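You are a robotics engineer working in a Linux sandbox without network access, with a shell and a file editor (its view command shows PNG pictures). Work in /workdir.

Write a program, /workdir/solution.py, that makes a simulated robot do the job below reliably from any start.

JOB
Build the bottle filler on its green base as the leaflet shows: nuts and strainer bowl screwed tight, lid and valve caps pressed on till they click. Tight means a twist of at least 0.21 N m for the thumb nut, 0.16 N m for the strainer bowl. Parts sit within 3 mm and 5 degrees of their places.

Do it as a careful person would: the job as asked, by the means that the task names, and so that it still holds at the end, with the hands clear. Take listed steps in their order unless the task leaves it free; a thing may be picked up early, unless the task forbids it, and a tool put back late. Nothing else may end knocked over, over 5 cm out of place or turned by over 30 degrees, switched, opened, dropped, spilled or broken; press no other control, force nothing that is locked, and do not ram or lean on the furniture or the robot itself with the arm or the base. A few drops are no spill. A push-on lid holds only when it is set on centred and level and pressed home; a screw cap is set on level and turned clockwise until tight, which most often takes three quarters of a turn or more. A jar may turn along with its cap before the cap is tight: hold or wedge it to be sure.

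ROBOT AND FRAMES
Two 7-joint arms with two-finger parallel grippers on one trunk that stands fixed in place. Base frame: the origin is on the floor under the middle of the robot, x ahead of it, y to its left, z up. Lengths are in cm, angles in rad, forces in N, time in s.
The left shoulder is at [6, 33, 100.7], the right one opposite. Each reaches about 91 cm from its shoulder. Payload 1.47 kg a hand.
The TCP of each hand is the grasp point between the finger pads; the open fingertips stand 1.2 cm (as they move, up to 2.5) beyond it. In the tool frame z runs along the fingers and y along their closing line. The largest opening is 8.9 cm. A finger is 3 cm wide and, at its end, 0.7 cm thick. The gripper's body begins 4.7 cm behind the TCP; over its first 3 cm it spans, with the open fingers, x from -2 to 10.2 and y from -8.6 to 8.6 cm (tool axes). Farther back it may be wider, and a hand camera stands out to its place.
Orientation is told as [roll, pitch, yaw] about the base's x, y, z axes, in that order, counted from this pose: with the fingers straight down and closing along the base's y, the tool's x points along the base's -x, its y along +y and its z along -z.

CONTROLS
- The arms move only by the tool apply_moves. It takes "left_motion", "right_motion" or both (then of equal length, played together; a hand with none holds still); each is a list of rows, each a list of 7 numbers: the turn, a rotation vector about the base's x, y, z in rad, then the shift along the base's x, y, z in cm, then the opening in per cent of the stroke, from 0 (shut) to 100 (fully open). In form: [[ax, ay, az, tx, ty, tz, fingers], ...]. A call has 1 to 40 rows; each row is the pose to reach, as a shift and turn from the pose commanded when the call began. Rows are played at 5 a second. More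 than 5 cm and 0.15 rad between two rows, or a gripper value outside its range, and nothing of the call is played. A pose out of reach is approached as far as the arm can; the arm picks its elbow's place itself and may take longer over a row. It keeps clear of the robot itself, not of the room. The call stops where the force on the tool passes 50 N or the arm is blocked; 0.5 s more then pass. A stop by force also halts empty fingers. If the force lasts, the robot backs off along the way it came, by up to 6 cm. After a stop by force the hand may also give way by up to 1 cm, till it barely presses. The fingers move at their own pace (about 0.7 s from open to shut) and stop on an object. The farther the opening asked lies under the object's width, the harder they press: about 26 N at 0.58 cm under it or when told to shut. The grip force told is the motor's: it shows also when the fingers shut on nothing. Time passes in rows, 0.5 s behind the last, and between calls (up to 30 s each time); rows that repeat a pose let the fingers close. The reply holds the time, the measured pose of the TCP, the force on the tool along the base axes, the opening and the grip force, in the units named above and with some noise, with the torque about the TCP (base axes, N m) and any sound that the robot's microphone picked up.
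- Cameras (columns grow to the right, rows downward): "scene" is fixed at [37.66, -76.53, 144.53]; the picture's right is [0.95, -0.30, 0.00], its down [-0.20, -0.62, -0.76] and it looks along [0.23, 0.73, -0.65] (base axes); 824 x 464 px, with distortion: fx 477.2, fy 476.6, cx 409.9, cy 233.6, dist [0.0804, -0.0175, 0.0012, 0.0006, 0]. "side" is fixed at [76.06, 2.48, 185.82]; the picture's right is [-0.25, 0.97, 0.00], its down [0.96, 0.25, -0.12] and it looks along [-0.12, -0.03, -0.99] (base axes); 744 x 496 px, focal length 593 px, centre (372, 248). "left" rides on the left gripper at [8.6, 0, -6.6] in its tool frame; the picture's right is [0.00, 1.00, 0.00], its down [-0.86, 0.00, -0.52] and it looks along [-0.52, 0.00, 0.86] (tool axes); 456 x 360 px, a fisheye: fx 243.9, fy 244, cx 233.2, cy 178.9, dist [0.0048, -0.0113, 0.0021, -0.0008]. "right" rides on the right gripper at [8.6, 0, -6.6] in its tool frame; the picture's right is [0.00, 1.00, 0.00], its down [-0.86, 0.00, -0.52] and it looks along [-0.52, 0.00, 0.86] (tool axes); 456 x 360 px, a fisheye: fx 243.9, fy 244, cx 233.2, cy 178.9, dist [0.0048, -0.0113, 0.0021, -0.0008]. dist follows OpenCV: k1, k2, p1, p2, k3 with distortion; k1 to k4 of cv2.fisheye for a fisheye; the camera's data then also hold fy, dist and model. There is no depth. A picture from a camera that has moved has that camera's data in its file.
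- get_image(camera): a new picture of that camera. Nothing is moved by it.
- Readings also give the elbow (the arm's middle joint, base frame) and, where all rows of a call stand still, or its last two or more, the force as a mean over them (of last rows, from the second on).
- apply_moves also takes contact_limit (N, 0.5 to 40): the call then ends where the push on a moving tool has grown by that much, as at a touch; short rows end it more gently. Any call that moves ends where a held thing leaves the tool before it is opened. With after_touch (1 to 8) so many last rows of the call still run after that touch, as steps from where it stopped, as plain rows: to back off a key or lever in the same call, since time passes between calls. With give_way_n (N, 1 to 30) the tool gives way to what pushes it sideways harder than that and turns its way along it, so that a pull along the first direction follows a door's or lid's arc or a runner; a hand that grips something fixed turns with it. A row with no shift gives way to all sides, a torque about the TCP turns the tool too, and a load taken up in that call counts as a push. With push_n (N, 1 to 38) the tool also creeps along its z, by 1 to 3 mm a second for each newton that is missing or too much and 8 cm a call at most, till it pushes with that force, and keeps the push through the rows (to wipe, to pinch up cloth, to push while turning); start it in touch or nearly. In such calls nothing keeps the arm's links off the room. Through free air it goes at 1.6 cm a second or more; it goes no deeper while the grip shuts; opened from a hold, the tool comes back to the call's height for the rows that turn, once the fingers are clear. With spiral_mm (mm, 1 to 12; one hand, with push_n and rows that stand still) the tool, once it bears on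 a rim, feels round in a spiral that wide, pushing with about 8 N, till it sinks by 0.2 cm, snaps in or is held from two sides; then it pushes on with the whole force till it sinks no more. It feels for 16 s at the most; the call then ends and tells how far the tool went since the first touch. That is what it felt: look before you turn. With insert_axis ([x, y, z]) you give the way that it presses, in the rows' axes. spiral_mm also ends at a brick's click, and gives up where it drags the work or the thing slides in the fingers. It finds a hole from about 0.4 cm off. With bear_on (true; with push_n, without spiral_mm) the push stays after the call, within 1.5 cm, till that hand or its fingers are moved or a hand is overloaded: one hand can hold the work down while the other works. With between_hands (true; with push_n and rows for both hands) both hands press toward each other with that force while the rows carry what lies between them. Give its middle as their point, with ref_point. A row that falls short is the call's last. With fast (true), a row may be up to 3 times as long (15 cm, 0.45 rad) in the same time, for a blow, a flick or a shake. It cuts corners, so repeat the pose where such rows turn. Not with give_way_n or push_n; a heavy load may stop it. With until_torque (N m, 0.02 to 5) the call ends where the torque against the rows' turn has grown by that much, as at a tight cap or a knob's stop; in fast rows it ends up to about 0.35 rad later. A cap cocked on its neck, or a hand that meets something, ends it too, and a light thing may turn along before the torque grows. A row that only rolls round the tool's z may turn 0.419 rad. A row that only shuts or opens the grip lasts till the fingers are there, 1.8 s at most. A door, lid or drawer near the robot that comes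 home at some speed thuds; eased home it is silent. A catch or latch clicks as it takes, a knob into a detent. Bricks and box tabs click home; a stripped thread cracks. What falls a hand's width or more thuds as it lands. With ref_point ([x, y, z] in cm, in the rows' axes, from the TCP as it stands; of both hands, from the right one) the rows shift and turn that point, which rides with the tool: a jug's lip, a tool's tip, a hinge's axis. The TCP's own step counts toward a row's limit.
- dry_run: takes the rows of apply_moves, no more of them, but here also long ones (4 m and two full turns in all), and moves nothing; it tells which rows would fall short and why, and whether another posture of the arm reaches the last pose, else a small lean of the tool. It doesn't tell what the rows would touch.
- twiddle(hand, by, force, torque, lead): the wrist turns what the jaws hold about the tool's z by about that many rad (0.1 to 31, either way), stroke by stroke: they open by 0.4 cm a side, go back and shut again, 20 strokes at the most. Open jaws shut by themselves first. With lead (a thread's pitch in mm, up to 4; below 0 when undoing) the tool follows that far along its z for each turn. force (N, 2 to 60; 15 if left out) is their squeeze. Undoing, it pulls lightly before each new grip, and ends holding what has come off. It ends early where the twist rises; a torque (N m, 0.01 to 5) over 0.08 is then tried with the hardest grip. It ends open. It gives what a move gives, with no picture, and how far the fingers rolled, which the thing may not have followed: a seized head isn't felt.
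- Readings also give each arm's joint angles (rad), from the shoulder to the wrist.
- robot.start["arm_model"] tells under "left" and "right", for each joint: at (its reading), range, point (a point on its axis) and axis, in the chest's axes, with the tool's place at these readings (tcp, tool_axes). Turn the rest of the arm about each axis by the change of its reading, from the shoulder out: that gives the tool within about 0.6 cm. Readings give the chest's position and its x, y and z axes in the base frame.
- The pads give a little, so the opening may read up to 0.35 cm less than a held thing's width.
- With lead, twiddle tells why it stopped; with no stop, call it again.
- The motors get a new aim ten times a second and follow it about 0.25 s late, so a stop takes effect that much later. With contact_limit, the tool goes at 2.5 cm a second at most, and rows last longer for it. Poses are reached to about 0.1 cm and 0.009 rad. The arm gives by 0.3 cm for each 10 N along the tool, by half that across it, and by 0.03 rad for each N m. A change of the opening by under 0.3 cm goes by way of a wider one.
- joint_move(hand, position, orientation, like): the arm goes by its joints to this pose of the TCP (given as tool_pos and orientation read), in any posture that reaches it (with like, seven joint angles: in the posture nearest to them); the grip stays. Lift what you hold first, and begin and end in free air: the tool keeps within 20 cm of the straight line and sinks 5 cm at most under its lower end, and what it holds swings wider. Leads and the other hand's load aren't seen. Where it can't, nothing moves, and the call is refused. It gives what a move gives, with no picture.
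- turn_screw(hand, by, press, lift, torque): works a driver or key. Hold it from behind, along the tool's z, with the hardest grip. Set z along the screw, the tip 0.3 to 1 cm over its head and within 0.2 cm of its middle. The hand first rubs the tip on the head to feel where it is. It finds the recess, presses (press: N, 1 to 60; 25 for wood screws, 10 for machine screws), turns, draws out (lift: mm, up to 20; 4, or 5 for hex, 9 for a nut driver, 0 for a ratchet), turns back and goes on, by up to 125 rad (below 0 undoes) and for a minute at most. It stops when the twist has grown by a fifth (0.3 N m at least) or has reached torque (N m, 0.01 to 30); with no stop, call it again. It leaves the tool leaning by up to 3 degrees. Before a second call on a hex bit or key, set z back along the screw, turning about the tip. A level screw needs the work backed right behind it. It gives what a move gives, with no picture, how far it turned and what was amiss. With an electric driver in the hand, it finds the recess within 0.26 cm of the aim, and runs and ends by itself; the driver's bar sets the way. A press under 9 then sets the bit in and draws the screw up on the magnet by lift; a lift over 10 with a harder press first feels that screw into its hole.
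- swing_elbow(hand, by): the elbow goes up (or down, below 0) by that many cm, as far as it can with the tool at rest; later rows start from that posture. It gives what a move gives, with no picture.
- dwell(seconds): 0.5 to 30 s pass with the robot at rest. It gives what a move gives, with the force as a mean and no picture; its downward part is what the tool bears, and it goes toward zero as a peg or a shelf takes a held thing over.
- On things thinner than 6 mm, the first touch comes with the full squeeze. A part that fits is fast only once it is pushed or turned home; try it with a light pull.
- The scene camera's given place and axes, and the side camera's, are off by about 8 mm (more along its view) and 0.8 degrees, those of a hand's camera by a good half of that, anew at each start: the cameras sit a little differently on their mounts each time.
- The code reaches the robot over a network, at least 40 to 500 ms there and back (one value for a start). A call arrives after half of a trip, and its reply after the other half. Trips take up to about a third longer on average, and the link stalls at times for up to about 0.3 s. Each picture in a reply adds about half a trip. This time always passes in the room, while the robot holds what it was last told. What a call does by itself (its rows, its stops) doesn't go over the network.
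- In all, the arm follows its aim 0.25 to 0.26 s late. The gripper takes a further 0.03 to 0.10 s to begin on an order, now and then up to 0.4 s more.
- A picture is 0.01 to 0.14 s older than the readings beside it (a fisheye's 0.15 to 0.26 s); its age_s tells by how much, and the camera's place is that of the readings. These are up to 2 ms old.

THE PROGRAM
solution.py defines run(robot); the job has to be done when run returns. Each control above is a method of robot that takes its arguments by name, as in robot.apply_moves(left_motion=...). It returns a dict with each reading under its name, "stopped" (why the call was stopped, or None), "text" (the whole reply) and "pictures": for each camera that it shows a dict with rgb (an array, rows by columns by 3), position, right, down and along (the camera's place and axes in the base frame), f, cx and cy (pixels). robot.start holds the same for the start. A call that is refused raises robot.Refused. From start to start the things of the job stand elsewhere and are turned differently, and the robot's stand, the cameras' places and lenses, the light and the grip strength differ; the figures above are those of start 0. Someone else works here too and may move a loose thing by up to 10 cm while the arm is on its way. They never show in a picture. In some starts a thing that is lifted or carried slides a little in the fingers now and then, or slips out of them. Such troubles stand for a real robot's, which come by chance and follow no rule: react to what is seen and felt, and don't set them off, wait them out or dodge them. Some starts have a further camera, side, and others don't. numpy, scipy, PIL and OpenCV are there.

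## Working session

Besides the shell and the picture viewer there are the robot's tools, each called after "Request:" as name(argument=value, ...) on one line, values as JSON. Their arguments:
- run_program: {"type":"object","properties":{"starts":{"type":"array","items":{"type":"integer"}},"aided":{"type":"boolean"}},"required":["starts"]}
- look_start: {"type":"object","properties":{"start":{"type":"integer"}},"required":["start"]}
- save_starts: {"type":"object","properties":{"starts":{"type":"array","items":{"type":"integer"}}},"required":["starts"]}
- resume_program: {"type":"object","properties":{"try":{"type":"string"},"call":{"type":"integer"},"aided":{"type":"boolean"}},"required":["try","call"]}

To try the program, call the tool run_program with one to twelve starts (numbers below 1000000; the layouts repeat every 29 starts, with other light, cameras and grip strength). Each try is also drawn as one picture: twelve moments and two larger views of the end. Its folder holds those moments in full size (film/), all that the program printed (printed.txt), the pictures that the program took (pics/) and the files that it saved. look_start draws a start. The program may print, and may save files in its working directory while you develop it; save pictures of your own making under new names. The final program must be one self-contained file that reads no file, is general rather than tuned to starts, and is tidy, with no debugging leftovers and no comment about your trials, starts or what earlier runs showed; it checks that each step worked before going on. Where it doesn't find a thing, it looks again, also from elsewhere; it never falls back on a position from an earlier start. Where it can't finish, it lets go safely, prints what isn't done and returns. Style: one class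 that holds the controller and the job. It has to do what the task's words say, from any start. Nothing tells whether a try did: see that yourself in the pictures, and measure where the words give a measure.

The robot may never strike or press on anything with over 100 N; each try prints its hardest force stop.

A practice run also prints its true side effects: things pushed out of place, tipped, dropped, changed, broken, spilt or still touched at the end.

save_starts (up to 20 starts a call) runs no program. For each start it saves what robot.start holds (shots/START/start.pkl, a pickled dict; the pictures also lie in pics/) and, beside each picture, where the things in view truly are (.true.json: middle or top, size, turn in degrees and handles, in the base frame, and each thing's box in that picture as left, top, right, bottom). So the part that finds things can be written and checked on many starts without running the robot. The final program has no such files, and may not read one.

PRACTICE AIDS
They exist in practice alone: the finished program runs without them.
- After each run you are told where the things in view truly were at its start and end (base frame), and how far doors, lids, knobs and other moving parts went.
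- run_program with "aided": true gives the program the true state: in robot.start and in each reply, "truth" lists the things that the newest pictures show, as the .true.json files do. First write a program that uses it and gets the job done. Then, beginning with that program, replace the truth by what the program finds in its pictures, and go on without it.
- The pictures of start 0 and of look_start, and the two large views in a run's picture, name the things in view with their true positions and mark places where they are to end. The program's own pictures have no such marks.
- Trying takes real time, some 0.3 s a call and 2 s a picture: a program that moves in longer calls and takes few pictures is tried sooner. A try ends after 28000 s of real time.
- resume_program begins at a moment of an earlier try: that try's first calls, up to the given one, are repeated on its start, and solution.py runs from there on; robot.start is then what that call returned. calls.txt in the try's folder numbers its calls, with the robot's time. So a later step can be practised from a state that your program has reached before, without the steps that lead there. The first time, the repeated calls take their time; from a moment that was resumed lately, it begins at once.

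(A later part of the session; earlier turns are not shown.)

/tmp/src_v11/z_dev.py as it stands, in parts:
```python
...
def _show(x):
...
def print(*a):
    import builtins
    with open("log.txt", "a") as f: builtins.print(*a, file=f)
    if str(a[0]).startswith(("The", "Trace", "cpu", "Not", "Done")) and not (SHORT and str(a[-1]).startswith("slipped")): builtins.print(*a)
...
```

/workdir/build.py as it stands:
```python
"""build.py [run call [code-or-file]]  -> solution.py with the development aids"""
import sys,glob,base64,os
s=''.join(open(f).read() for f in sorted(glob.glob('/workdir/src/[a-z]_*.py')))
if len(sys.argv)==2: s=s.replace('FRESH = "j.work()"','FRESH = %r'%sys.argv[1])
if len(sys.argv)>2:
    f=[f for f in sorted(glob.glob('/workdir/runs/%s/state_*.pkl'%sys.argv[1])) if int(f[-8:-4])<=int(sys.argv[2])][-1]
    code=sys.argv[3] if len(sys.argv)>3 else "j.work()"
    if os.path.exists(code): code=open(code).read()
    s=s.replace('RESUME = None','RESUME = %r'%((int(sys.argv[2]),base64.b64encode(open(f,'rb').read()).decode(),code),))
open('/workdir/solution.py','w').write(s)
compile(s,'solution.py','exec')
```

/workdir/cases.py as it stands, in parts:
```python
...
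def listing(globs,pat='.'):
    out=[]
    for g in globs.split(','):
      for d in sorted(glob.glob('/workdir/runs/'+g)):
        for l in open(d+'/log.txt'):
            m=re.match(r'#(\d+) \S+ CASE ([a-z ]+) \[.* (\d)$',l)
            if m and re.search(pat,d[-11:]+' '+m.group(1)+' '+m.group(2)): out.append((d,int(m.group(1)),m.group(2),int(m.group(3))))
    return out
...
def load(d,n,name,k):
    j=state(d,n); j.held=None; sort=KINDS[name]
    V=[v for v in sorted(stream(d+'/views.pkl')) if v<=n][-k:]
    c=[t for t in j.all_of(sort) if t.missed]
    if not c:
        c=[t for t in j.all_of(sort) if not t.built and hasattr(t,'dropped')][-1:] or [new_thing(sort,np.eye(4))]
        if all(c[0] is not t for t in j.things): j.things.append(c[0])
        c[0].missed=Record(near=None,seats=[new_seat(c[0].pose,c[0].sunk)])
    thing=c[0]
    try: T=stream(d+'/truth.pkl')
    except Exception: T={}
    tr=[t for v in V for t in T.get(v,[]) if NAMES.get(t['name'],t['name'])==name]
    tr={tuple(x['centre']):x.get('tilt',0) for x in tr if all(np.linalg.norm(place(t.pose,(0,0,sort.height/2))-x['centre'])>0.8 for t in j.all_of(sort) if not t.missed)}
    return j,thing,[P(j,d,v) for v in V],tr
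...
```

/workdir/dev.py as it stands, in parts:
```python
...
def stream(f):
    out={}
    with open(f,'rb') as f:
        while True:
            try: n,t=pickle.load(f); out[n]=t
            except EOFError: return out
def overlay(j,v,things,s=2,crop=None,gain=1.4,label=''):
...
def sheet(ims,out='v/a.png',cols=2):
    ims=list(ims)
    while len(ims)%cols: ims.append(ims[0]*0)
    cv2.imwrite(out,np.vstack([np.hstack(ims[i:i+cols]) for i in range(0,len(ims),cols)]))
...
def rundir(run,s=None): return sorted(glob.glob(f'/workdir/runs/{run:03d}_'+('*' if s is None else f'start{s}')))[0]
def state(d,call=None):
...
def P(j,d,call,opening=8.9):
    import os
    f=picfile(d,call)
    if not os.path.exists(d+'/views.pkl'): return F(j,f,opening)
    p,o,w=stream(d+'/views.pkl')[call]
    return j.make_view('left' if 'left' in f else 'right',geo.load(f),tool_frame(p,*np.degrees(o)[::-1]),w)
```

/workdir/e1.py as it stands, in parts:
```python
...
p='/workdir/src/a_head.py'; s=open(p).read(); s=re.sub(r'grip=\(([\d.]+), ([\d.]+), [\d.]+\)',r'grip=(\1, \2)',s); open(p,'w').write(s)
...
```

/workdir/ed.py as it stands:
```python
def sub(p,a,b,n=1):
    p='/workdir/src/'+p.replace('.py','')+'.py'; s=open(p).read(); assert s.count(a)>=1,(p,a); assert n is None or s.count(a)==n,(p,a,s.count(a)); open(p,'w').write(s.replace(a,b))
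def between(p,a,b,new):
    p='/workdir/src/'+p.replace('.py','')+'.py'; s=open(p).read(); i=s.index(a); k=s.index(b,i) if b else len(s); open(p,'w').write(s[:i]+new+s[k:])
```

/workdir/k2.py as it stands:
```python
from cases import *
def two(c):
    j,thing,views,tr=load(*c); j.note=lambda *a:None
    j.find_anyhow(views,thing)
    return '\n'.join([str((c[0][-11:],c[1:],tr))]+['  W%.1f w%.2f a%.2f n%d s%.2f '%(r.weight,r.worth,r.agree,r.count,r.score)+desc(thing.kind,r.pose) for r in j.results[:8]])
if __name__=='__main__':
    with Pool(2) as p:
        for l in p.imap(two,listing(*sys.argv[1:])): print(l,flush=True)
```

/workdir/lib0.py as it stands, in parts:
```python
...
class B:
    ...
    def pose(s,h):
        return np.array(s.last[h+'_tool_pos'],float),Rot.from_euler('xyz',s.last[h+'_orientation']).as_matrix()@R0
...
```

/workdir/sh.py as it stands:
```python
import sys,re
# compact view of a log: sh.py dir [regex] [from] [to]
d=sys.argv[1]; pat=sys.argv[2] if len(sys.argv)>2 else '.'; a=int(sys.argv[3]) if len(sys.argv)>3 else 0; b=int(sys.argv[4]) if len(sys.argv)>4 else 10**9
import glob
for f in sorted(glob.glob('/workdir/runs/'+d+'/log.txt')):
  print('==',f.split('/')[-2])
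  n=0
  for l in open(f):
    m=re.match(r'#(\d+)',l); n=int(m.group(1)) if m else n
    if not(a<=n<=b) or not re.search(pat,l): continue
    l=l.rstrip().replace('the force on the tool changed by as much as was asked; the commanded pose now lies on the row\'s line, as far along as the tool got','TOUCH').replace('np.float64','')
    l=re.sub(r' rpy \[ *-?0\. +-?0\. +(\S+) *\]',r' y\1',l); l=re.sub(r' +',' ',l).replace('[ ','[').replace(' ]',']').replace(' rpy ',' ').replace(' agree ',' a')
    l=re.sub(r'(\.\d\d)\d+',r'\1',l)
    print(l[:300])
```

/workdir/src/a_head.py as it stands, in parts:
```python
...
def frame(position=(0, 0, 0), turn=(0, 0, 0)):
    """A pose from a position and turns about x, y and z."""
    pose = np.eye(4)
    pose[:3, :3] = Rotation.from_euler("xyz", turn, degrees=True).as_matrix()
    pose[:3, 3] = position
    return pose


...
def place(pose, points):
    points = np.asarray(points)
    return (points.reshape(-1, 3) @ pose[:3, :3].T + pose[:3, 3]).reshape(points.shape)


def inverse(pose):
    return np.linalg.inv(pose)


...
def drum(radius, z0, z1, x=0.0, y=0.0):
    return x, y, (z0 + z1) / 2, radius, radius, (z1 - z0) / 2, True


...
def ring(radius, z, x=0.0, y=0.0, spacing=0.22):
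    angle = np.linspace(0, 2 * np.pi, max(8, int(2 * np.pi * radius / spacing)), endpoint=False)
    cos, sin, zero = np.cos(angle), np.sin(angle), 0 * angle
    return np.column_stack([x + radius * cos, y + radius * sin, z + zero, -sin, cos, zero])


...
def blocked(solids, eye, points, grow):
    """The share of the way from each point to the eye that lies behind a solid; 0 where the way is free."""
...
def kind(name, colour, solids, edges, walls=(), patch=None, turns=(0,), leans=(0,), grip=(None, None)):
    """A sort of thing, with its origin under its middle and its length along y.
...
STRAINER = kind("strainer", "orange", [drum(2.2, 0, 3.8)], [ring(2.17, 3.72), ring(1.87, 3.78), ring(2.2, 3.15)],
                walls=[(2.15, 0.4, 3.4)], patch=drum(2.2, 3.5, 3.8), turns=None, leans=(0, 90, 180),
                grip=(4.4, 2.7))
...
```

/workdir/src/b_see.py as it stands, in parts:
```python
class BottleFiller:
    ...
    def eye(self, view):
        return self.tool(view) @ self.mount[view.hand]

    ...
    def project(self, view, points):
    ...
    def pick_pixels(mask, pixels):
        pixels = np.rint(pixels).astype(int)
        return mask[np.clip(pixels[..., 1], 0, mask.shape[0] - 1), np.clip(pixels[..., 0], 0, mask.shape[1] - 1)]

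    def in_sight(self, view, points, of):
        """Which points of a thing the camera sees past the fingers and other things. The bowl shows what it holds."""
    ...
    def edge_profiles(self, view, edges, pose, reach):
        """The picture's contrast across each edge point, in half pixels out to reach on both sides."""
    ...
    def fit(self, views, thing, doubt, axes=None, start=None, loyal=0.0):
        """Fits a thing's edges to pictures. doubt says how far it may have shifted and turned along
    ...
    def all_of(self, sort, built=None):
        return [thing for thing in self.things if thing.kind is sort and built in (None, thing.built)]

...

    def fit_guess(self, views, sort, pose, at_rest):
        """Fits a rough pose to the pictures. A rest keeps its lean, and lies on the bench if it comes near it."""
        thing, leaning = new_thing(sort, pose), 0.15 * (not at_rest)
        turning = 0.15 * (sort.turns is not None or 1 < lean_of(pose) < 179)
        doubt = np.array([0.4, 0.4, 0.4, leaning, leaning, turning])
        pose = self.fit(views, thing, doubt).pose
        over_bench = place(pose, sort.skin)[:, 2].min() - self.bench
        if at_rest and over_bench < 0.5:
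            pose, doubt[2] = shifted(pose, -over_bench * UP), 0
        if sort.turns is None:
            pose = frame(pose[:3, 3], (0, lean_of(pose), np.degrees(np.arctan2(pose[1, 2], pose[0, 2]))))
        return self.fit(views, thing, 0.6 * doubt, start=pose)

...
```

View /workdir/v/a.png

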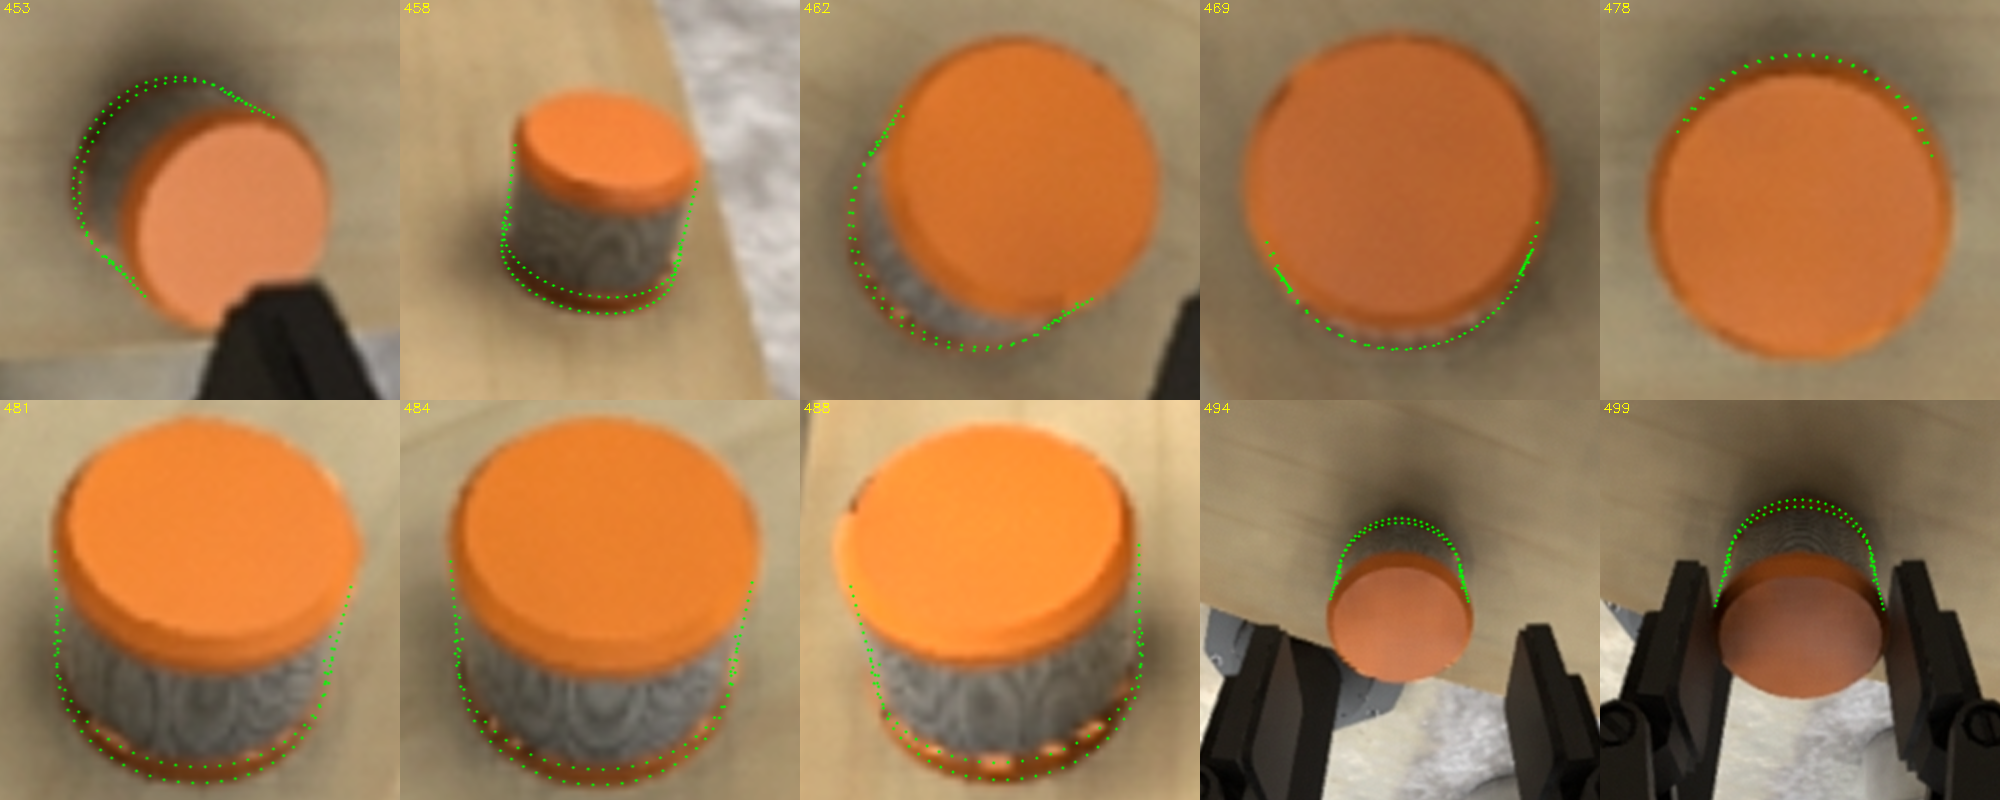

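```bash
cd /workdir; export OMP_NUM_THREADS=1 OPENBLAS_NUM_THREADS=1; cat > /tmp/v3.py <<'EOF'
import sys; sys.path.insert(0,'/workdir')
from cases import *
d=rundir(34,73); j=state(d,488); t=j.all_of(STRAINER)[0]; t.missed=None
t.pose=frame((53.56,-2.21,74.01+3.8),(180,0,0))
V=[v for v in sorted(stream(d+'/views.pkl')) if 450<v<=494]
views=[P(j,d,v) for v in V[-5:]]
E=STRAINER.edges
STRAINER.edges=np.vstack([E,ring(2.15,0.03),ring(2.2,0.7)])
r=j.fit(views,t,np.array([.3,.3,0,0,0,0])); print(_show(r) if 0 else (r.pose[:3,3],r.agree,r.count)); t.pose=r.pose
for z0,z1 in((-.2,.35),(.4,1.1),(2.9,3.5),(3.5,4.)):
  R=[]
  for rad in np.arange(1.95,2.35,.03):
    for z in np.arange(z0,z1,.04):
        c=[]
        for v in views:
            e=ring(rad,z); eye=place(inverse(t.pose),j.eye(v)[:3,3]); e=e[blocked(STRAINER.solids,eye,e[:,:3]*(2.2/rad,2.2/rad,0)+(0,0,np.clip((z0+z1)/2-.07,0,3.8)),-.05)==0]
            c.append(j.edge_profiles(v,e,t.pose,1)[2][:,2])
        R.append((np.concatenate(c).mean(),rad,z))
  print(np.array(sorted(R)[-3:]))
sheet([overlay(j,v,[t],s=6 if i<4 else 2,crop=400,gain=1.1) for i,v in enumerate(views)],cols=5)
EOF
python3 /tmp/v3.py; python3 el2.py | head -12 | cut -c1-1500 | grep -o '034_start[0-9]* [0-9]*' | tr '\n' ' '
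```

```text
(array([53.55, -2.23, 77.81]), np.float64(0.6531049250535332), 934)
[[20.94  2.19  0.28]
 [20.99  2.16  0.32]
 [21.61  2.19  0.32]]
[[21.2   2.16  0.56]
 [21.25  2.19  0.52]
 [21.3   2.16  0.6 ]]
[[19.11  2.31  3.46]
 [19.54  2.28  3.5 ]
 [19.61  2.31  3.5 ]]
[[22.08  2.19  3.82]
 [22.13  2.22  3.74]
 [22.26  2.19  3.78]]
034_start67 44 034_start68 45 034_start69 44 034_start70 40 034_start71 43 034_start72 43 034_start73 43 034_start74 44 034_start75 38 034_start76 40 034_start77 37 034_start78 45 
```

```bash
cd /workdir; export OMP_NUM_THREADS=1 OPENBLAS_NUM_THREADS=1; cat > /tmp/v4.py <<'EOF'
import sys; sys.path.insert(0,'/workdir')
from cases import *
E0=STRAINER.edges; E1=np.vstack([E0,ring(2.16,0.04),ring(2.18,0.57)])
flip=frame((0,0,3.8),(180,0,0))
def go(d):
    out=[]
    for l in open(d+'/log.txt'):
        m=re.match(r'#(\d+) \S+ (pick|gripped|placed|inspected) strainer \[([^\]]*)\]',l)
        if not m or len(out)>3: continue
        n=int(m.group(1)); j=state(d,n); t=j.all_of(STRAINER)[0]; t.trace=None; t.missed=None; t.pose=frame([float(x) for x in m.group(3).split()])
        V=[v for v in sorted(stream(d+'/views.pkl')) if v<=n][-2 if m.group(2)=='inspected' else -1:]; views=[P(j,d,v) for v in V]; s=m.group(2)[:4]
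        for E,p in((E0,t.pose),(E1,t.pose),(E1,t.pose@flip)):
            STRAINER.edges=E; r=j.fit(views,t,np.array([.2,.2,.05,0,0,0]),start=p); s+=' %.2f/%d'%(r.agree,r.count)
        out.append(s)
    return d[-2:]+' '+' | '.join(out)
with Pool(2) as p:
    for l in p.imap(go,sorted(glob.glob('/workdir/runs/034*'))): print(l)
EOF
python3 /tmp/v4.py
```

```text
67 plac 0.88/186 0.86/241 0.76/192 | insp 0.00/0 0.61/98 0.64/97
68 plac 0.85/182 0.80/240 0.73/191 | insp 0.00/0 0.56/97 0.57/96
69 plac 0.86/182 0.83/242 0.75/191 | insp 0.00/0 0.54/103 0.55/102
70 plac 0.93/184 0.85/240 0.77/191 | insp 0.00/0 0.56/100 0.58/101
71 plac 0.86/183 0.85/240 0.74/190 | insp 0.00/0 0.58/117 0.58/117
72 plac 0.86/184 0.85/242 0.77/191 | insp 0.00/0 0.62/100 0.64/97
73 
74 plac 0.88/184 0.86/243 0.79/191 | insp 0.00/0 0.67/119 0.54/119
75 plac 0.90/184 0.85/242 0.64/190 | insp 0.00/0 0.59/101 0.59/99
76 plac 0.88/182 0.86/242 0.82/191 | insp 0.00/0 0.58/97 0.58/97
77 plac 0.85/184 0.80/241 0.73/191 | insp 0.00/0 0.61/163 0.54/106
78 plac 0.91/183 0.84/242 0.76/190 | insp 0.00/0 0.56/112 0.61/104
```

```bash
cd /workdir; export OMP_NUM_THREADS=1 OPENBLAS_NUM_THREADS=1; sed -i 's/(pick|gripped|placed|inspected) strainer/(pick|gripped) \\S+ strainer/' /tmp/v4.py; python3 /tmp/v4.py; python3 - <<'EOF'
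from ed import *
between('a_head','STRAINER = kind','LID = kind','''STRAINER = kind("strainer", "orange", [drum(2.2, 0, 3.8)],
                [ring(2.17, 3.72), ring(1.87, 3.78), ring(2.2, 3.15), ring(2.18, 0.57), ring(2.16, 0.04)],
                walls=[(2.15, 0.4, 3.4)], patch=drum(2.2, 3.5, 3.8), turns=None, leans=(0, 90, 180),
                grip=(4.4, 2.7))
''')
EOF
python3 k2.py 034_start73; python3 k2.py 033_start64 ' (272|470|581|606) '
```

```text
67 pick 0.88/182 0.87/238 0.83/188
68 pick 0.82/181 0.84/240 0.80/188
69 pick 0.87/181 0.85/239 0.78/189
70 pick 0.87/182 0.87/238 0.84/187
71 pick 0.86/180 0.87/238 0.81/187
72 pick 0.88/182 0.89/240 0.83/189
73 pick 0.88/182 0.85/239 0.84/187 | pick 0.62/176 0.66/239 0.67/187 | pick 0.61/176 0.66/241 0.65/188 | pick 0.64/177 0.70/240 0.71/187
74 pick 0.88/181 0.88/240 0.87/189
75 pick 0.87/181 0.86/240 0.83/189
76 pick 0.87/180 0.87/240 0.83/189
77 pick 0.84/182 0.80/240 0.78/188
78 pick 0.86/180 0.85/240 0.83/189
('034_start73', (469, 'strainer', 4), {(53.5, -2.2, 75.9): 180})
  W9.4 w0.85 a0.78 n967 s0.69 [53.6 -2.2 75.9] head 0 lean 0
  W9.3 w0.84 a0.77 n967 s0.69 [53.6 -2.2 75.9] head 0 lean 0
  W9.0 w0.87 a0.80 n772 s0.69 [53.6 -2.2 75.9] head -131 lean 180
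  W8.8 w0.87 a0.80 n773 s0.69 [53.6 -2.2 75.9] head 131 lean 180
  W8.2 w0.80 a0.80 n965 s0.75 [53.7 -2.2 76. ] head -169 lean 4
  W8.0 w0.83 a0.83 n749 s0.75 [53.7 -2.1 75.9] head 31 lean 175
  W0.3 w0.56 a0.49 n846 s0.63 [53.5 -2.2 76.2] head -19 lean 90
  W-0.6 w0.55 a0.48 n869 s0.47 [53.5 -2.1 76.2] head 161 lean 90
('034_start73', (488, 'strainer', 4), {(53.5, -2.2, 75.9): 180})
  W7.5 w0.78 a0.71 n956 s0.70 [53.6 -2.2 75.9] head 0 lean 0
  W7.4 w0.78 a0.71 n953 s0.70 [53.6 -2.2 75.9] head 0 lean 0
  W6.2 w0.76 a0.69 n752 s0.72 [53.6 -2.2 75.9] head -44 lean 180
  W6.2 w0.76 a0.76 n746 s0.76 [53.6 -2.2 75.7] head 107 lean 178
  W5.9 w0.74 a0.74 n752 s0.76 [53.6 -2.2 75.7] head 107 lean 178
  W5.8 w0.71 a0.71 n957 s0.76 [53.6 -2.2 75.9] head -105 lean 0
  W5.8 w0.71 a0.71 n954 s0.76 [53.6 -2.2 75.9] head -98 lean 0
  W-1.4 w0.50 a0.43 n917 s0.63 [53.6 -2.2 76.2] head 31 lean 90
('033_start64', (272, 'strainer', 4), {(56.7, -33.1, 75.9): 0})
  W8.6 w0.84 a0.77 n930 s0.63 [ 56.8 -33.1  75.9] head 0 lean 0
  W7.1 w0.78 a0.78 n927 s0.67 [ 56.7 -33.1  76. ] head 33 lean 0
  W5.8 w0.77 a0.70 n724 s0.67 [ 56.8 -33.1  75.9] head 116 lean 180
  W4.4 w0.70 a0.75 n749 s0.67 [ 56.8 -33.1  75.7] head 133 lean 174
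  W0.8 w0.60 a0.53 n891 s0.50 [ 56.8 -33.1  76.2] head 85 lean 90
  W0.7 w0.59 a0.52 n863 s0.55 [ 56.8 -33.1  76.2] head -90 lean 90
  W0.3 w0.60 a0.53 n868 s0.42 [ 56.9 -33.1  76.2] head -109 lean 90
  W0.3 w0.58 a0.51 n940 s0.50 [ 56.8 -33.2  76.2] head -175 lean 90
('033_start64', (470, 'strainer', 4), {(56.7, -33.1, 75.9): 0})
  W8.9 w0.85 a0.78 n917 s0.63 [ 56.8 -33.1  75.9] head 0 lean 0
  W8.8 w0.85 a0.78 n917 s0.63 [ 56.8 -33.1  75.9] head 0 lean 0
  W7.3 w0.78 a0.78 n926 s0.71 [ 56.8 -33.   76. ] head -121 lean 1
  W7.1 w0.78 a0.78 n927 s0.68 [ 56.8 -33.   76. ] head -125 lean 1
  W5.9 w0.77 a0.70 n725 s0.66 [ 56.8 -33.1  75.9] head 9 lean 180
  W5.6 w0.76 a0.69 n720 s0.63 [ 56.8 -33.   75.9] head 105 lean 180
  W5.0 w0.73 a0.73 n714 s0.68 [ 56.8 -33.   75.7] head -120 lean 179
  W4.2 w0.69 a0.72 n741 s0.71 [ 56.8 -33.1  75.7] head 125 lean 175
('033_start64', (581, 'strainer', 4), {(56.7, -33.1, 75.9): 0})
  W8.0 w0.82 a0.75 n917 s0.64 [ 56.8 -33.1  75.9] head 0 lean 0
  W6.4 w0.75 a0.75 n941 s0.70 [ 56.7 -33.1  76. ] head 134 lean 0
  W4.8 w0.73 a0.66 n718 s0.63 [ 56.8 -33.1  75.9] head -16 lean 180
  W2.9 w0.64 a0.67 n747 s0.70 [ 56.8 -33.2  75.7] head 111 lean 175
  W1.1 w0.60 a0.53 n893 s0.52 [ 56.8 -33.   76.2] head 81 lean 90
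  W0.7 w0.60 a0.53 n863 s0.48 [ 56.8 -33.1  76.2] head -101 lean 90
  W-0.1 w0.57 a0.50 n901 s0.51 [ 56.7 -33.1  76.2] head -10 lean 90
  W-0.1 w0.57 a0.50 n851 s0.50 [ 56.7 -33.3  76.2] head 1 lean 90
('033_start64', (606, 'strainer', 4), {(56.7, -33.1, 75.9): 0})
  W8.3 w0.83 a0.76 n928 s0.62 [ 56.8 -33.1  75.9] head 0 lean 0
  W8.3 w0.83 a0.76 n928 s0.62 [ 56.8 -33.1  75.9] head 0 lean 0
  W7.2 w0.78 a0.78 n948 s0.66 [ 56.8 -33.1  76. ] head -82 lean 1
  W6.8 w0.77 a0.77 n917 s0.67 [ 56.8 -33.1  76. ] head -107 lean 1
  W5.4 w0.75 a0.68 n728 s0.66 [ 56.8 -33.1  75.9] head 15 lean 180
  W3.5 w0.67 a0.73 n760 s0.66 [ 56.8 -33.1  75.7] head 110 lean 174
  W3.2 w0.66 a0.72 n750 s0.67 [ 56.8 -33.1  75.6] head 113 lean 174
  W1.8 w0.63 a0.56 n892 s0.51 [ 56.8 -33.1  76.2] head 81 lean 90
```

```bash
cd /workdir; export OMP_NUM_THREADS=1 OPENBLAS_NUM_THREADS=1; cat > /tmp/v5.py <<'EOF'
import sys; sys.path.insert(0,'/workdir')
from cases import *
disc=np.vstack([ring(r,3.8)[:,:3] for r in np.arange(.3,1.9,.2)])
A=np.column_stack([disc[:,:2],disc[:,2]*0+1])
def rough(j,v,t):
    p=place(t.pose,disc); s=j.in_sight(v,p,t)
    if s.mean()<.7: return np.nan
    tone=j.pick_pixels(v.tone,j.project(v,p[s])); res=tone-A[s]@np.linalg.lstsq(A[s],tone,rcond=None)[0]
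    return np.array([tone.std(0).mean(),res.std(0).mean()])
ims=[]
for c in listing('034_start73')+listing('033_start64',' (272|470) '):
    j,t,views,tr=load(*c); t.missed=None; t.pose=frame((53.55,-2.23,74.01) if '73' in c[0] else (56.77,-33.1,73.98))
    print(c[0][-2:],[rough(j,v,t) for v in views])
    if c[1] in(488,470):
        if c[1]==488: t.pose=t.pose@frame((0,0,3.8),(180,0,0))
        ims+=[overlay(j,v,[t],s=6,crop=400,gain=1.1) for v in views]
        if c[1]==488: ims.append(overlay(j,P(j,c[0],494),[t],s=3,crop=400,gain=1.1))
sheet(ims,cols=5)
for d in sorted(glob.glob('/workdir/runs/034*')):
    j=state(d,1); t=j.all_of(STRAINER)[0]
    print(d[-2:],[rough(j,P(j,d,v),t) for v in sorted(stream(d+'/views.pkl'))[4:6]])
EOF
python3 /tmp/v5.py
```

```text
73 [array([1.47, 0.58]), array([2.73, 2.38]), array([1.99, 0.92]), array([2.18, 1.04])]
73 [array([2.24, 1.56]), array([1.7 , 0.96]), array([1.24, 0.96]), array([1.99, 1.3 ])]
64 [array([25.79, 11.81]), array([10.17,  6.49]), array([14.01,  9.01]), array([15.12,  7.97])]
64 [array([25.55, 11.74]), array([10.97,  6.22]), array([13.14,  8.4 ]), array([15.22,  7.98])]
67 [array([31.1 , 14.86]), array([26.13, 16.96])]
68 [array([28.04, 13.85]), array([30.78, 18.6 ])]
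69 [array([35.32, 15.43]), array([38.26, 19.75])]
70 [array([19.01, 12.55]), array([25.78, 13.56])]
71 [array([27.23, 10.56]), array([27.45, 15.04])]
72 [array([22.31, 14.9 ]), array([17.97, 13.12])]
73 [array([25.1 , 11.95]), array([25.42, 15.06])]
74 [array([24.24, 13.28]), array([29.84, 15.74])]
75 [array([24.62, 12.81]), array([20.35, 14.07])]
76 [array([25.29, 11.8 ]), array([26.55, 13.96])]
77 [array([32.49, 16.87]), array([36.26, 20.95])]
78 [array([25.71, 15.76]), array([30.28, 22.1 ])]
```

View /workdir/v/a.png

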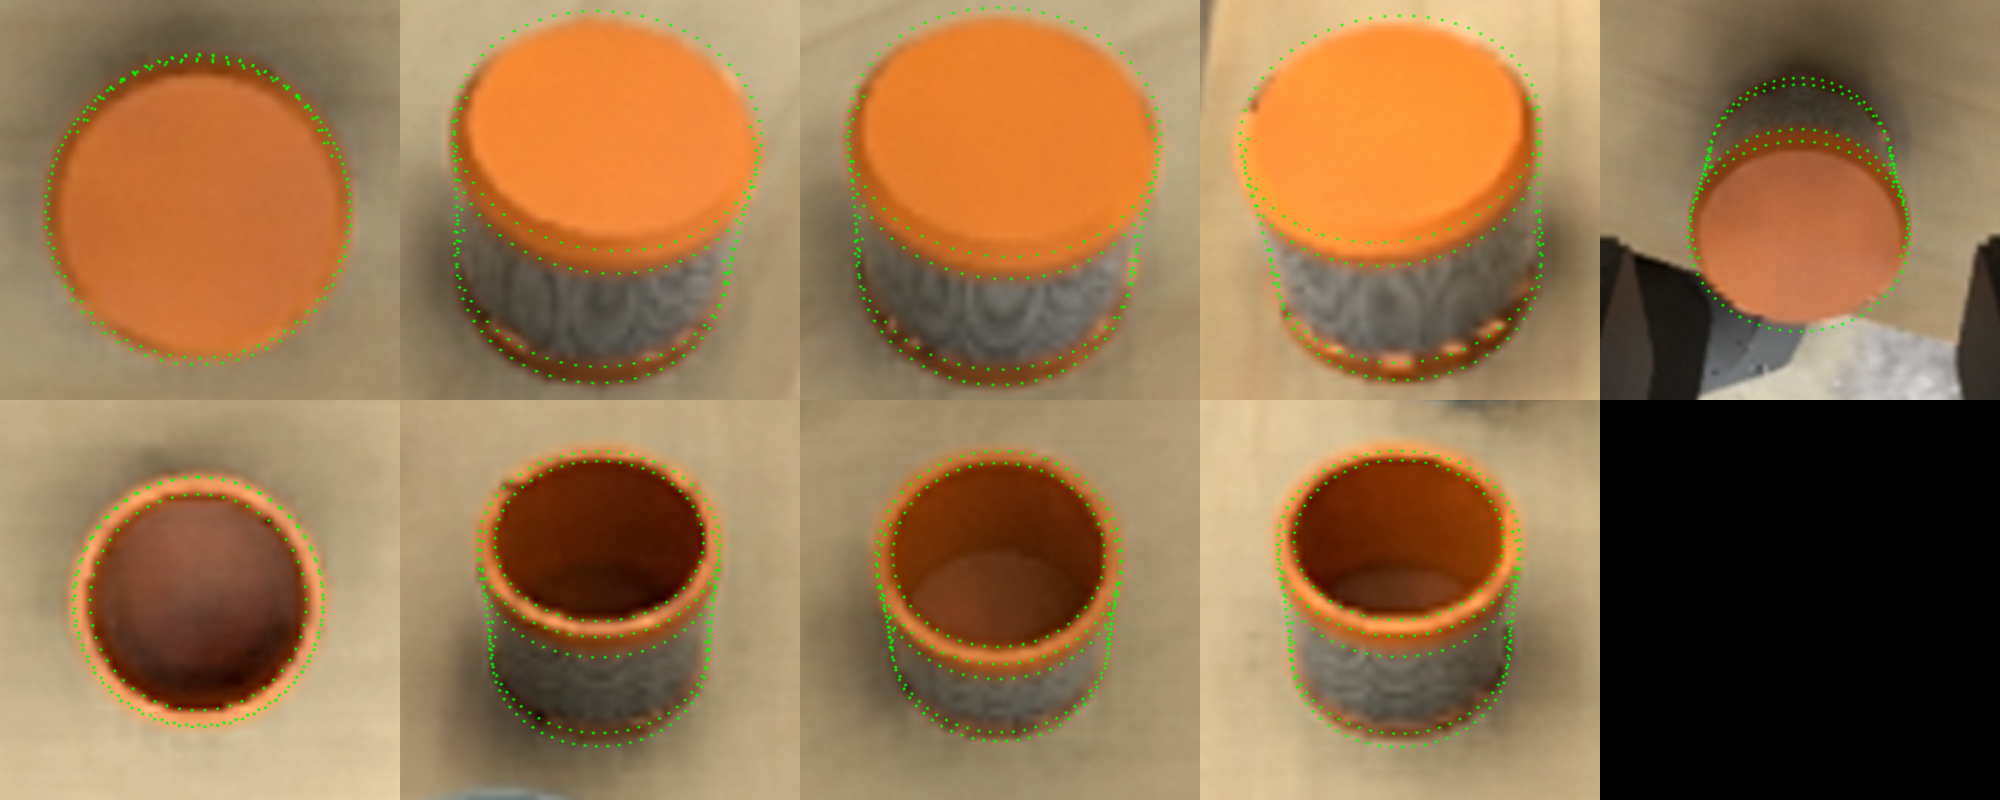

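```bash
cd /workdir; export OMP_NUM_THREADS=1 OPENBLAS_NUM_THREADS=1; python3 - <<'EOF'
from ed import *
sub('a_head','ring(2.16, 0.04)]','ring(1.97, 0)]')
sub('b_see','''    def fit_guess(self''','''    def ends_swapped(self, views, strainer, pose):
        """Whether the views show the strainer's shaded hollow and its plain floor at the other ends than this pose."""
        votes = 0.0
        for view in views:
            eye = place(inverse(pose), self.eye(view)[:3, 3]) - STRAINER.middle
            facing = eye[2] / np.linalg.norm(eye)
            end = place(pose, np.vstack([ring(radius, STRAINER.height * (facing > 0)) for radius in (0.8, 1.5)])[:, :3])
            if abs(facing) > 0.4 and self.in_sight(view, end, strainer).all():
                votes += facing * np.log(0.01 + self.pick_pixels(view.tone, self.project(view, end)).std(0).mean() / 5)
        return votes < 0

    def fit_guess(self''')
sub('b_see','''        pose = self.fit(views, thing, doubt).pose
        over_bench''','''        pose = self.fit(views, thing, doubt).pose
        if sort is STRAINER and self.ends_swapped(views, thing, pose):
            pose = pose @ frame((0, 0, sort.height), (180, 0, 0))
        over_bench''')
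EOF
python3 k2.py 034_start73 | cut -c1-90; python3 cases.py 033_start64 ' (272|470|581|606) '; grep -h "CASE\|found\|slipped\|missed" runs/034_start{67,72,74,76}/log.txt | cut -c1-170
```

```text
('034_start73', (469, 'strainer', 4), {(53.5, -2.2, 75.9): 180})
  W9.7 w0.91 a0.84 n755 s0.69 [53.6 -2.2 75.9] head 131 lean 180
  W9.7 w0.90 a0.83 n752 s0.69 [53.6 -2.2 75.9] head 61 lean 180
  W9.6 w0.90 a0.83 n754 s0.69 [53.6 -2.2 75.9] head -131 lean 180
  W9.6 w0.90 a0.83 n753 s0.69 [53.6 -2.2 75.9] head 37 lean 180
  W8.9 w0.87 a0.87 n727 s0.75 [53.7 -2.1 75.9] head 29 lean 177
  W8.5 w0.85 a0.85 n753 s0.75 [53.6 -2.2 76. ] head 17 lean 178
  W0.5 w0.56 a0.49 n831 s0.63 [53.5 -2.1 76.2] head -19 lean 90
  W0.2 w0.58 a0.51 n847 s0.47 [53.5 -2.1 76.2] head 161 lean 90
('034_start73', (488, 'strainer', 4), {(53.5, -2.2, 75.9): 180})
  W9.0 w0.88 a0.81 n730 s0.72 [53.5 -2.2 75.9] head -44 lean 180
  W9.0 w0.88 a0.81 n729 s0.70 [53.5 -2.2 75.9] head 136 lean 180
  W8.9 w0.88 a0.81 n728 s0.70 [53.5 -2.2 75.9] head 109 lean 180
  W7.3 w0.81 a0.81 n728 s0.76 [53.5 -2.3 75.9] head -118 lean 179
  W7.3 w0.80 a0.80 n727 s0.76 [53.5 -2.2 75.9] head 66 lean 179
  W7.1 w0.81 a0.81 n679 s0.76 [53.5 -2.2 75.9] head -158 lean 179
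  W7.0 w0.80 a0.80 n727 s0.76 [53.5 -2.2 75.9] head 69 lean 179
  W-1.3 w0.50 a0.43 n895 s0.63 [53.5 -2.1 76.2] head 35 lean 90
ok!   033_start64 272 strainer W8.1 w0.83 a0.76 n853 s0.67 [ 56.8 -33.1  75.9] head -56 lean 0 |  7s
ok!   033_start64 470 strainer W8.3 w0.84 a0.77 n841 s0.66 [ 56.8 -33.1  75.9] head 0 lean 0 |  10s
ok!   033_start64 581 strainer W8.3 w0.84 a0.77 n840 s0.64 [ 56.8 -33.1  75.9] head 0 lean 0 |  7s
ok!   033_start64 606 strainer W8.0 w0.82 a0.75 n853 s0.66 [ 56.8 -33.1  75.9] head 0 lean 0 |  10s
The strainer bowl slipped out of the fingers.
#397 1006s slipped strainer bowl [61.84  8.84 89.66] rpy [  0.6  -0.2 -30.4]
#422 1055s CASE strainer bowl [61.84  8.84 74.02] rpy [  0.6  -0.2 -30.4] 4
#422 1055s found strainer bowl [61.51  8.79 74.02] rpy [0. 0. 0.]
The valve cap slipped out of the fingers.
#653 1561s slipped valve cap [ 62.02 -10.98  84.64] rpy [ 0.2 -0.   0.3]
#668 1587s CASE valve cap [ 62.02 -10.98  74.02] rpy [ 0.2 -0.   0.3] 4
#684 1628s CASE valve cap [ 61.87 -23.22  74.02] rpy [0. 0. 0.] 4
#684 1628s found valve cap [ 61.88 -23.24  74.02] rpy [0. 0. 0.]
The drip pan slipped out of the fingers.
#65 108s slipped drip pan [56.1  36.7  77.87] rpy [-0.  -0.2  2.8] {T[-0.1  -1.5  -2.47] y3 t0}
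#81 135s CASE drip pan [56.1  36.7  74.01] rpy [-0.  -0.2  2.8] {T[ 0.1  -0.2  -0.01] y3 t0} 4
#100 176s CASE drip pan [56.16 36.9  74.01] rpy [0.  0.  2.8] {T[ 0.04 -0.4  -0.01] y3 t0} 4
#100 176s found drip pan [56.19 36.57 74.01] rpy [0.  0.  2.8] {T[ 0.01 -0.07 -0.01] y3 t0}
#201 380s missed thumb nut [82.26 -0.88 74.01] rpy [0. 0. 0.] {T[-3.36 -7.22 -0.06] y38 t0} 0.00
#216 408s CASE thumb nut [82.26 -0.88 74.01] rpy [0. 0. 0.] {T[-3.36 -7.22 -0.06] y38 t0} 4
#216 408s found thumb nut [78.94 -8.06 74.01] rpy [0. 0. 0.] {T[-0.04 -0.04 -0.06] y38 t0}
The manifold slipped out of the fingers.
#301 576s slipped manifold [62.6   3.83 93.4 ] rpy [-0.   0.  -7.9]
#322 623s CASE manifold [62.6   3.83 74.01] rpy [-0.   0.  -7.9] {T[-3.   -0.23 -0.01] y-6 t0} 4
#322 623s found manifold [59.59  3.65 74.01] rpy [ 0.   0.  -5.6] {T[ 0.01 -0.05 -0.01] y-6 t0}
The strainer bowl slipped out of the fingers.
#447 1181s slipped strainer bowl [61.74  8.88 83.59] rpy [-0.2 -0.5 60.1]
#471 1233s CASE strainer bowl [61.74  8.88 74.01] rpy [-0.2 -0.5 60.1] 4
#471 1233s found strainer bowl [54.36  7.55 76.61] rpy [-81.7  90.    0. ]
The valve cap slipped out of the fingers.
#699 1759s slipped valve cap [59.75 -2.37 84.97] rpy [ 0.3 -0.8  0.1]
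#714 1788s CASE valve cap [59.75 -2.37 74.01] rpy [ 0.3 -0.8  0.1] 4
#714 1788s found valve cap [61.55  2.75 76.01] ytr [73.8  0.   0. ]
The spout slipped out of the fingers.
#512 1349s slipped spout [ 73.13 -37.39  81.23] rpy [ 0.  -0.  -0.7] {T[-0.03 -0.11 -6.23] y0 t0}
#529 1380s CASE spout [ 73.13 -37.39  74.02] rpy [ 0.  -0.  -0.7] {T[-0.13 -0.01  0.98] y11 t0} 4
#529 1380s found spout [ 73.02 -37.39  75.02] rpy [ 0.   0.  -0.7] {T[-0.02 -0.01 -0.02] y11 t0}
```

```bash
cd /workdir; python3 build.py 034_start73 469 "j.upto(15)"
```

```text
(no output)
```

Request:
resume_program(try="034_start73", call=469, aided=true)

```text
start 73: the program ran to its end; ended at 1391 s after 153 calls; force stops 0; side effects: none; picture: runs/035_start73/film.png
truly, at the start (base frame, cm): drip pan middle [57.2, 23.8, 74.9], turned -74.0 degrees; bottle nest middle [67.1, 31.7, 75.4], turned -88.0 degrees; sample bottle middle [78.6, 41.1, 78.1], turned -83.0 degrees; sample bottle middle [78.6, 27.7, 78.1], turned -126.0 degrees; sample bottle middle [76.3, 22.4, 78.1], turned -84.0 degrees; filler column middle [73.0, -22.5, 83.1], turned -90.0 degrees; filler column middle [73.0, -27.7, 83.1], turned -90.0 degrees; manifold middle [56.9, -1.9, 75.9], turned -82.0 degrees; filling spout middle [73.0, -32.7, 79.3], turned -90.0 degrees; filling spout middle [73.0, -37.5, 79.3], turned -90.0 degrees; filling spout middle [73.0, -42.3, 79.3], turned -90.0 degrees; strainer middle [56.8, -32.5, 75.9], turned -75.0 degrees; thumb nut middle [79.0, 16.3, 74.8], turned -74.0 degrees; thumb nut middle [80.1, -3.0, 74.8], turned -91.0 degrees; valve cap middle [64.2, -23.4, 75.0], turned -117.0 degrees; valve cap middle [62.9, -28.7, 75.0], turned -83.0 degrees
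truly, at the end (base frame, cm): drip pan middle [69.6, -2.6, 75.9], turned -90.0 degrees; bottle nest middle [69.6, -2.6, 76.8], turned -90.0 degrees; sample bottle middle [69.5, -8.1, 79.9], turned -113.0 degrees; sample bottle middle [69.6, 2.9, 79.9], turned -175.0 degrees; sample bottle middle [69.6, -2.5, 79.9], turned -173.0 degrees; filler column middle [69.5, -12.5, 83.5], turned -92.0 degrees; filler column middle [69.5, 14.5, 83.5], turned 178.0 degrees; manifold middle [69.6, 1.0, 89.9], turned -90.0 degrees; filling spout middle [73.0, -32.7, 79.3], turned -90.0 degrees; filling spout middle [73.0, -37.5, 79.3], turned -90.0 degrees; filling spout middle [73.0, -42.3, 79.3], turned -90.0 degrees; strainer middle [69.5, 8.8, 94.4], turned 106.0 degrees; thumb nut middle [69.5, -12.5, 91.4], turned -91.0 degrees; thumb nut middle [69.5, 14.5, 91.4], turned -125.0 degrees; valve cap middle [64.2, -23.4, 75.0], turned -117.0 degrees; valve cap middle [62.9, -28.7, 75.0], turned -83.0 degrees
cpu 30.800969582 sim 1391.0 calls 622
```

```bash
cd /workdir; grep -h "^The fall" runs/*/log.txt | sed 's/The fall [0-9]* //' | sort | cut -c1-80 | column -c 200 | head -60; python3 sh.py 035_start73 'plan|placed' | cut -c1-220
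```

```text
== 035_start73
#512 1213s plan right strainer [53.53 -2.23 77.81] ytr [313.8 -0. 0.] {T[-0.03 0.03 -0.01] y113 t180} [54.13 -3.58 76.85] ytr [293.8 57. -0.] [56.5 -0.18 77.7] ytr [90. -33. 0.] 12.90
#541 1273s placed strainer [56.5 -1.18 76.21] [-90. 90. 0.] {T[0. 0.28 -0.01] y-90 t90} [[56.44 -0.95 76.21] [-90. 90. 0.] a0.83 n 179] [[56.43 -0.85 76.16] [0.9 89. 91.] a0.86 n 179] [56.5 -1.15 76.21] [-90. 90. 0.]
#541 1273s plan left strainer [56.44 -0.95 76.21] [-90. 90. 0.] {T[0.07 0.05 -0.01] y-90 t90} [56.43 1.89 77.7] ytr [270. -33. 0.] [55.22 -0.74 76.85] ytr [210. 57. 0.] 13.27
#570 1315s placed strainer [56.52 -0.01 74.01] y0. {T[-0.02 0.01 -0.01] y215 t0} [[56.52 -0.03 74.01] y0. a0.63 n 193] [[56.45 -0.04 74.32] [-0.2 1.1 -0.] a0.84 n 193] [56.5 0. 74.01] y0.
#570 1315s plan left strainer [56.52 -0.03 74.01] y0. {T[-0.02 0.03 -0.01] y215 t0} [56.39 -0.1 79.28] ytr [210. 10. 0.] [69.4 8.77 99.13] ytr [189.8 10. 0.] 7.88
#593 1346s placed strainer [69.58 8.79 92.51] y-0.2 {T[-0.08 0.01 -0.01] y196 t0} [[69.61 8.77 92.51] y-0.2 a0.79 n 208] [[69.72 8.77 92.76] [-0.5 -0.1 -0.2] a0.88 n 208] [69.54 8.8 93.86] y-0.2
#593 1346s plan right lid [56.05 -43.26 74.01] y0. [55.85 -43.49 76.83] ytr [230. 25. 0.] [69.28 8.65 98.48] ytr [209.8 25. 0.] 10.52
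#622 1391s placed lid [69.61 8.84 95.66] y-0.2 [[69.59 8.87 95.66] y-0.2 a0.80 n 166] [[69.61 8.87 95.75] [-1.1 -0. -0.2] a0.83 n 166] [69.54 8.8 95.66] y-0.2bash: column: command not found
```

```bash
cd /workdir; cat > falls.py <<'EOF'
import glob,re,numpy as np,sys
for f in sorted(glob.glob('runs/'+(sys.argv[1] if len(sys.argv)>1 else '0[23]')+'*/log.txt')):
    pend={}
    for l in open(f):
        m=re.match(r'#(\d+) \S+ (slipped|found) ([a-z ]+) \[([^\]]*)\] (rpy|ytr) \[([^\]]*)\]',l)
        if not m: continue
        p=np.array(m.group(4).split(),float); a=np.array(m.group(6).split(),float)
        if m.group(2)=='slipped':
            if m.group(3) in pend: print(m.group(3),f[5:16],pend[m.group(3)].round(0),'LOST')
            pend[m.group(3)]=p
        elif m.group(3) in pend:
            q=pend.pop(m.group(3)); lean=np.degrees(np.arccos(np.cos(np.radians(a[0]))*np.cos(np.radians(a[1])))) if m.group(5)=='rpy' else 180-abs(a[1])
            print(m.group(3),f[5:8]+f[14:16],'(%.0f %.0f) h%.0f d(%.0f %.0f) l%.0f'%(q[0],q[1],q[2]-74,*(p-q)[:2],lean))
    for k,v in pend.items(): print(k,f[5:8]+f[14:16],(v-(0,0,74)).round(0),'LOST')
EOF
python3 falls.py | sort | paste - - | cut -c1-130
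```

```text
bottle 02326 (69 3) h7 d(-0 0) l0	bottle 02326 (70 3) h7 d(8 13) l90
bottle 02327 (71 0) h8 d(-1 -2) l0	bottle 02327 (71 11) h8 d(2 10) l0
bottle 02432 (68 4) h7 d(-8 13) l90	bottle 0261/ (68 15) h7 d(-1 11) l90
bottle 0261/ (69 29) h8 d(5 2) l92	bottle 0261/ (78 17) h8 d(0 5) l0
bottle 02740 (70 0) h7 d(4 8) l92	bottle 02848 (80 30) h6 d(5 6) l90
bottle 02852 (69 37) h3 d(1 1) l0	bottle 03261 (56 43) h1 d(-0 1) l0
bottle 03363 (63 -3) h5 d(1 15) l90	bottle 03363 (63 4) h5 d(-0 8) l90
bottle nest 02743 (66 38) h14 d(-2 2) l0	bottle nest 02848 (65 30) h4 d(1 1) l0
bottle nest 03261 (62 31) h5 d(4 -0) l179	bottle nest 03365 (69 11) h11 d(-0 3) l0
column 02326 [64. -7. 29.] LOST	column 02327 (65 -2) h11 d(9 -25) l0
column 02429 (73 -22) h5 d(-0 -0) l0	column 0261/ [ 73. -22.   5.] LOST
column 026_start1/ [69. -2. 82.] LOST	column 02741 (73 -22) h5 d(0 0) l0
column 02850 (70 -15) h8 d(-0 -4) l48	column 03053 [ 71. -18.   7.] LOST
column 03054 [ 70. -12.   8.] LOST	column 030_start53 [ 62. -25.  79.] LOST
column 03158 (70 15) h3 d(-0 -0) l0	column 03363 [64.  9.  7.] LOST
column 03364 (70 -12) h8 d(2 -2) l82	drip pan 0262/ (69 2) h6 d(-5 10) l0
drip pan 02741 (70 -1) h7 d(0 -1) l0	drip pan 03053 [69. -3.  2.] LOST
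drip pan 03054 [70. -3.  2.] LOST	drip pan 03262 (61 29) h8 d(-3 8) l174
drip pan 03364 (59 30) h7 d(-3 6) l0	drip pan 03366 (62 23) h7 d(-3 7) l0
drip pan 03472 (56 37) h4 d(0 -0) l0	lid 0261/ (59 -34) h8 d(-1 -13) l0
lid 03365 (59 9) h23 d(0 -0) l0	manifold 0261/ (58 2) h7 d(-2 0) l0
manifold 03054 [59.  3. 10.] LOST	manifold 03364 (65 1) h19 d(-6 0) l0
manifold 03474 (63 4) h19 d(-3 -0) l0	spout 02225 (73 -42) h9 d(0 0) l0
spout 0261/ (68 -34) h13 d(1 -8) l79	spout 0261/ (70 -9) h17 d(5 -7) l80
spout 03364 (63 3) h15 d(1 -4) l82	spout 03364 (73 -42) h7 d(-0 -0) l0
spout 03365 (57 -6) h2 d(0 -0) l82	spout 03365 (61 3) h17 d(3 -0) l82
spout 03365 (63 -8) h17 d(1 0) l82	spout 03476 (73 -37) h7 d(-0 0) l0
strainer 0261/ [65. -5. 17.] LOST	strainer 03364 [60.  9. 14.] LOST
strainer 03473 (60 9) h14 d(-7 -11) l0	strainer bowl 0261/ (66 -1) h14 d(-4 -13) l90
strainer bowl 03365 (61 -3) h7 d(-1 -3) l90	strainer bowl 03467 (62 9) h16 d(-0 -0) l0
strainer bowl 03474 (62 9) h10 d(-7 -1) l90	thumb nut 02327 (59 -44) h16 d(6 15) l90
thumb nut 02429 (68 26) h3 d(1 -0) l0	thumb nut 0261/ (69 15) h19 d(9 -4) l0
thumb nut 026_start1/ [73. 13. 88.] LOST	thumb nut 02848 [67. -5. 19.] LOST
thumb nut 02850 (66 25) h4 d(11 -3) l0	thumb nut 02947 (60 -1) h17 d(3 -8) l180
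thumb nut 02947 (65 1) h21 d(24 41) l99	thumb nut 029_start47 [69. -8. 95.] LOST
thumb nut 03053 [62. 23.  7.] LOST	thumb nut 03054 [70.  5. 17.] LOST
thumb nut 030_start54 [58. 21. 81.] LOST	thumb nut 03156 (69 20) h20 d(1 9) l90
thumb nut 03157 (61 2) h5 d(-0 13) l0	thumb nut 03364 (66 25) h1 d(-1 0) l180
thumb nut 03364 (71 34) h9 d(-18 12) l90	thumb nut 03364 (78 10) h4 d(1 -7) l180
thumb nut 03365 (62 -12) h21 d(-2 8) l180	thumb nut 03365 (69 31) h3 d(-8 -3) l0
valve cap 02436 (67 -24) h22 d(-2 -10) l90	valve cap 02438 (65 -19) h22 d(2 -2) l90
valve cap 0261/ (63 -17) h14 d(-7 -21) l90	valve cap 0261/ (66 -22) h7 d(-2 -10) l0
valve cap 02850 [ 64. -19.  22.] LOST	valve cap 02947 (64 -21) h18 d(4 -0) l90
valve cap 02947 (64 -21) h21 d(1 9) l90	valve cap 02947 (65 -16) h21 d(-7 3) l180
valve cap 02947 (67 -6) h21 d(25 38) l169	valve cap 02947 (68 -7) h22 d(-11 -8) l0
valve cap 02947 [68. -3. 22.] LOST	valve cap 03156 (68 -15) h21 d(-8 -3) l180
valve cap 03157 (59 -8) h22 d(3 -9) l180	valve cap 03158 (67 2) h22 d(-13 12) l0
valve cap 03364 (60 -22) h11 d(-2 -6) l0	valve cap 03364 (61 -7) h13 d(0 -0) l90
valve cap 03364 [69. -8. 20.] LOST	valve cap 03365 (63 -20) h11 d(-1 -7) l0
valve cap 03365 [ 70. -13.  24.] LOST	valve cap 03467 (62 -11) h11 d(-0 -12) l0
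valve cap 03474 (60 -2) h11 d(2 5) l180	
```

```bash
cd /workdir; python3 build.py "j.havoc(0.5)"
```

```text
(no output)
```

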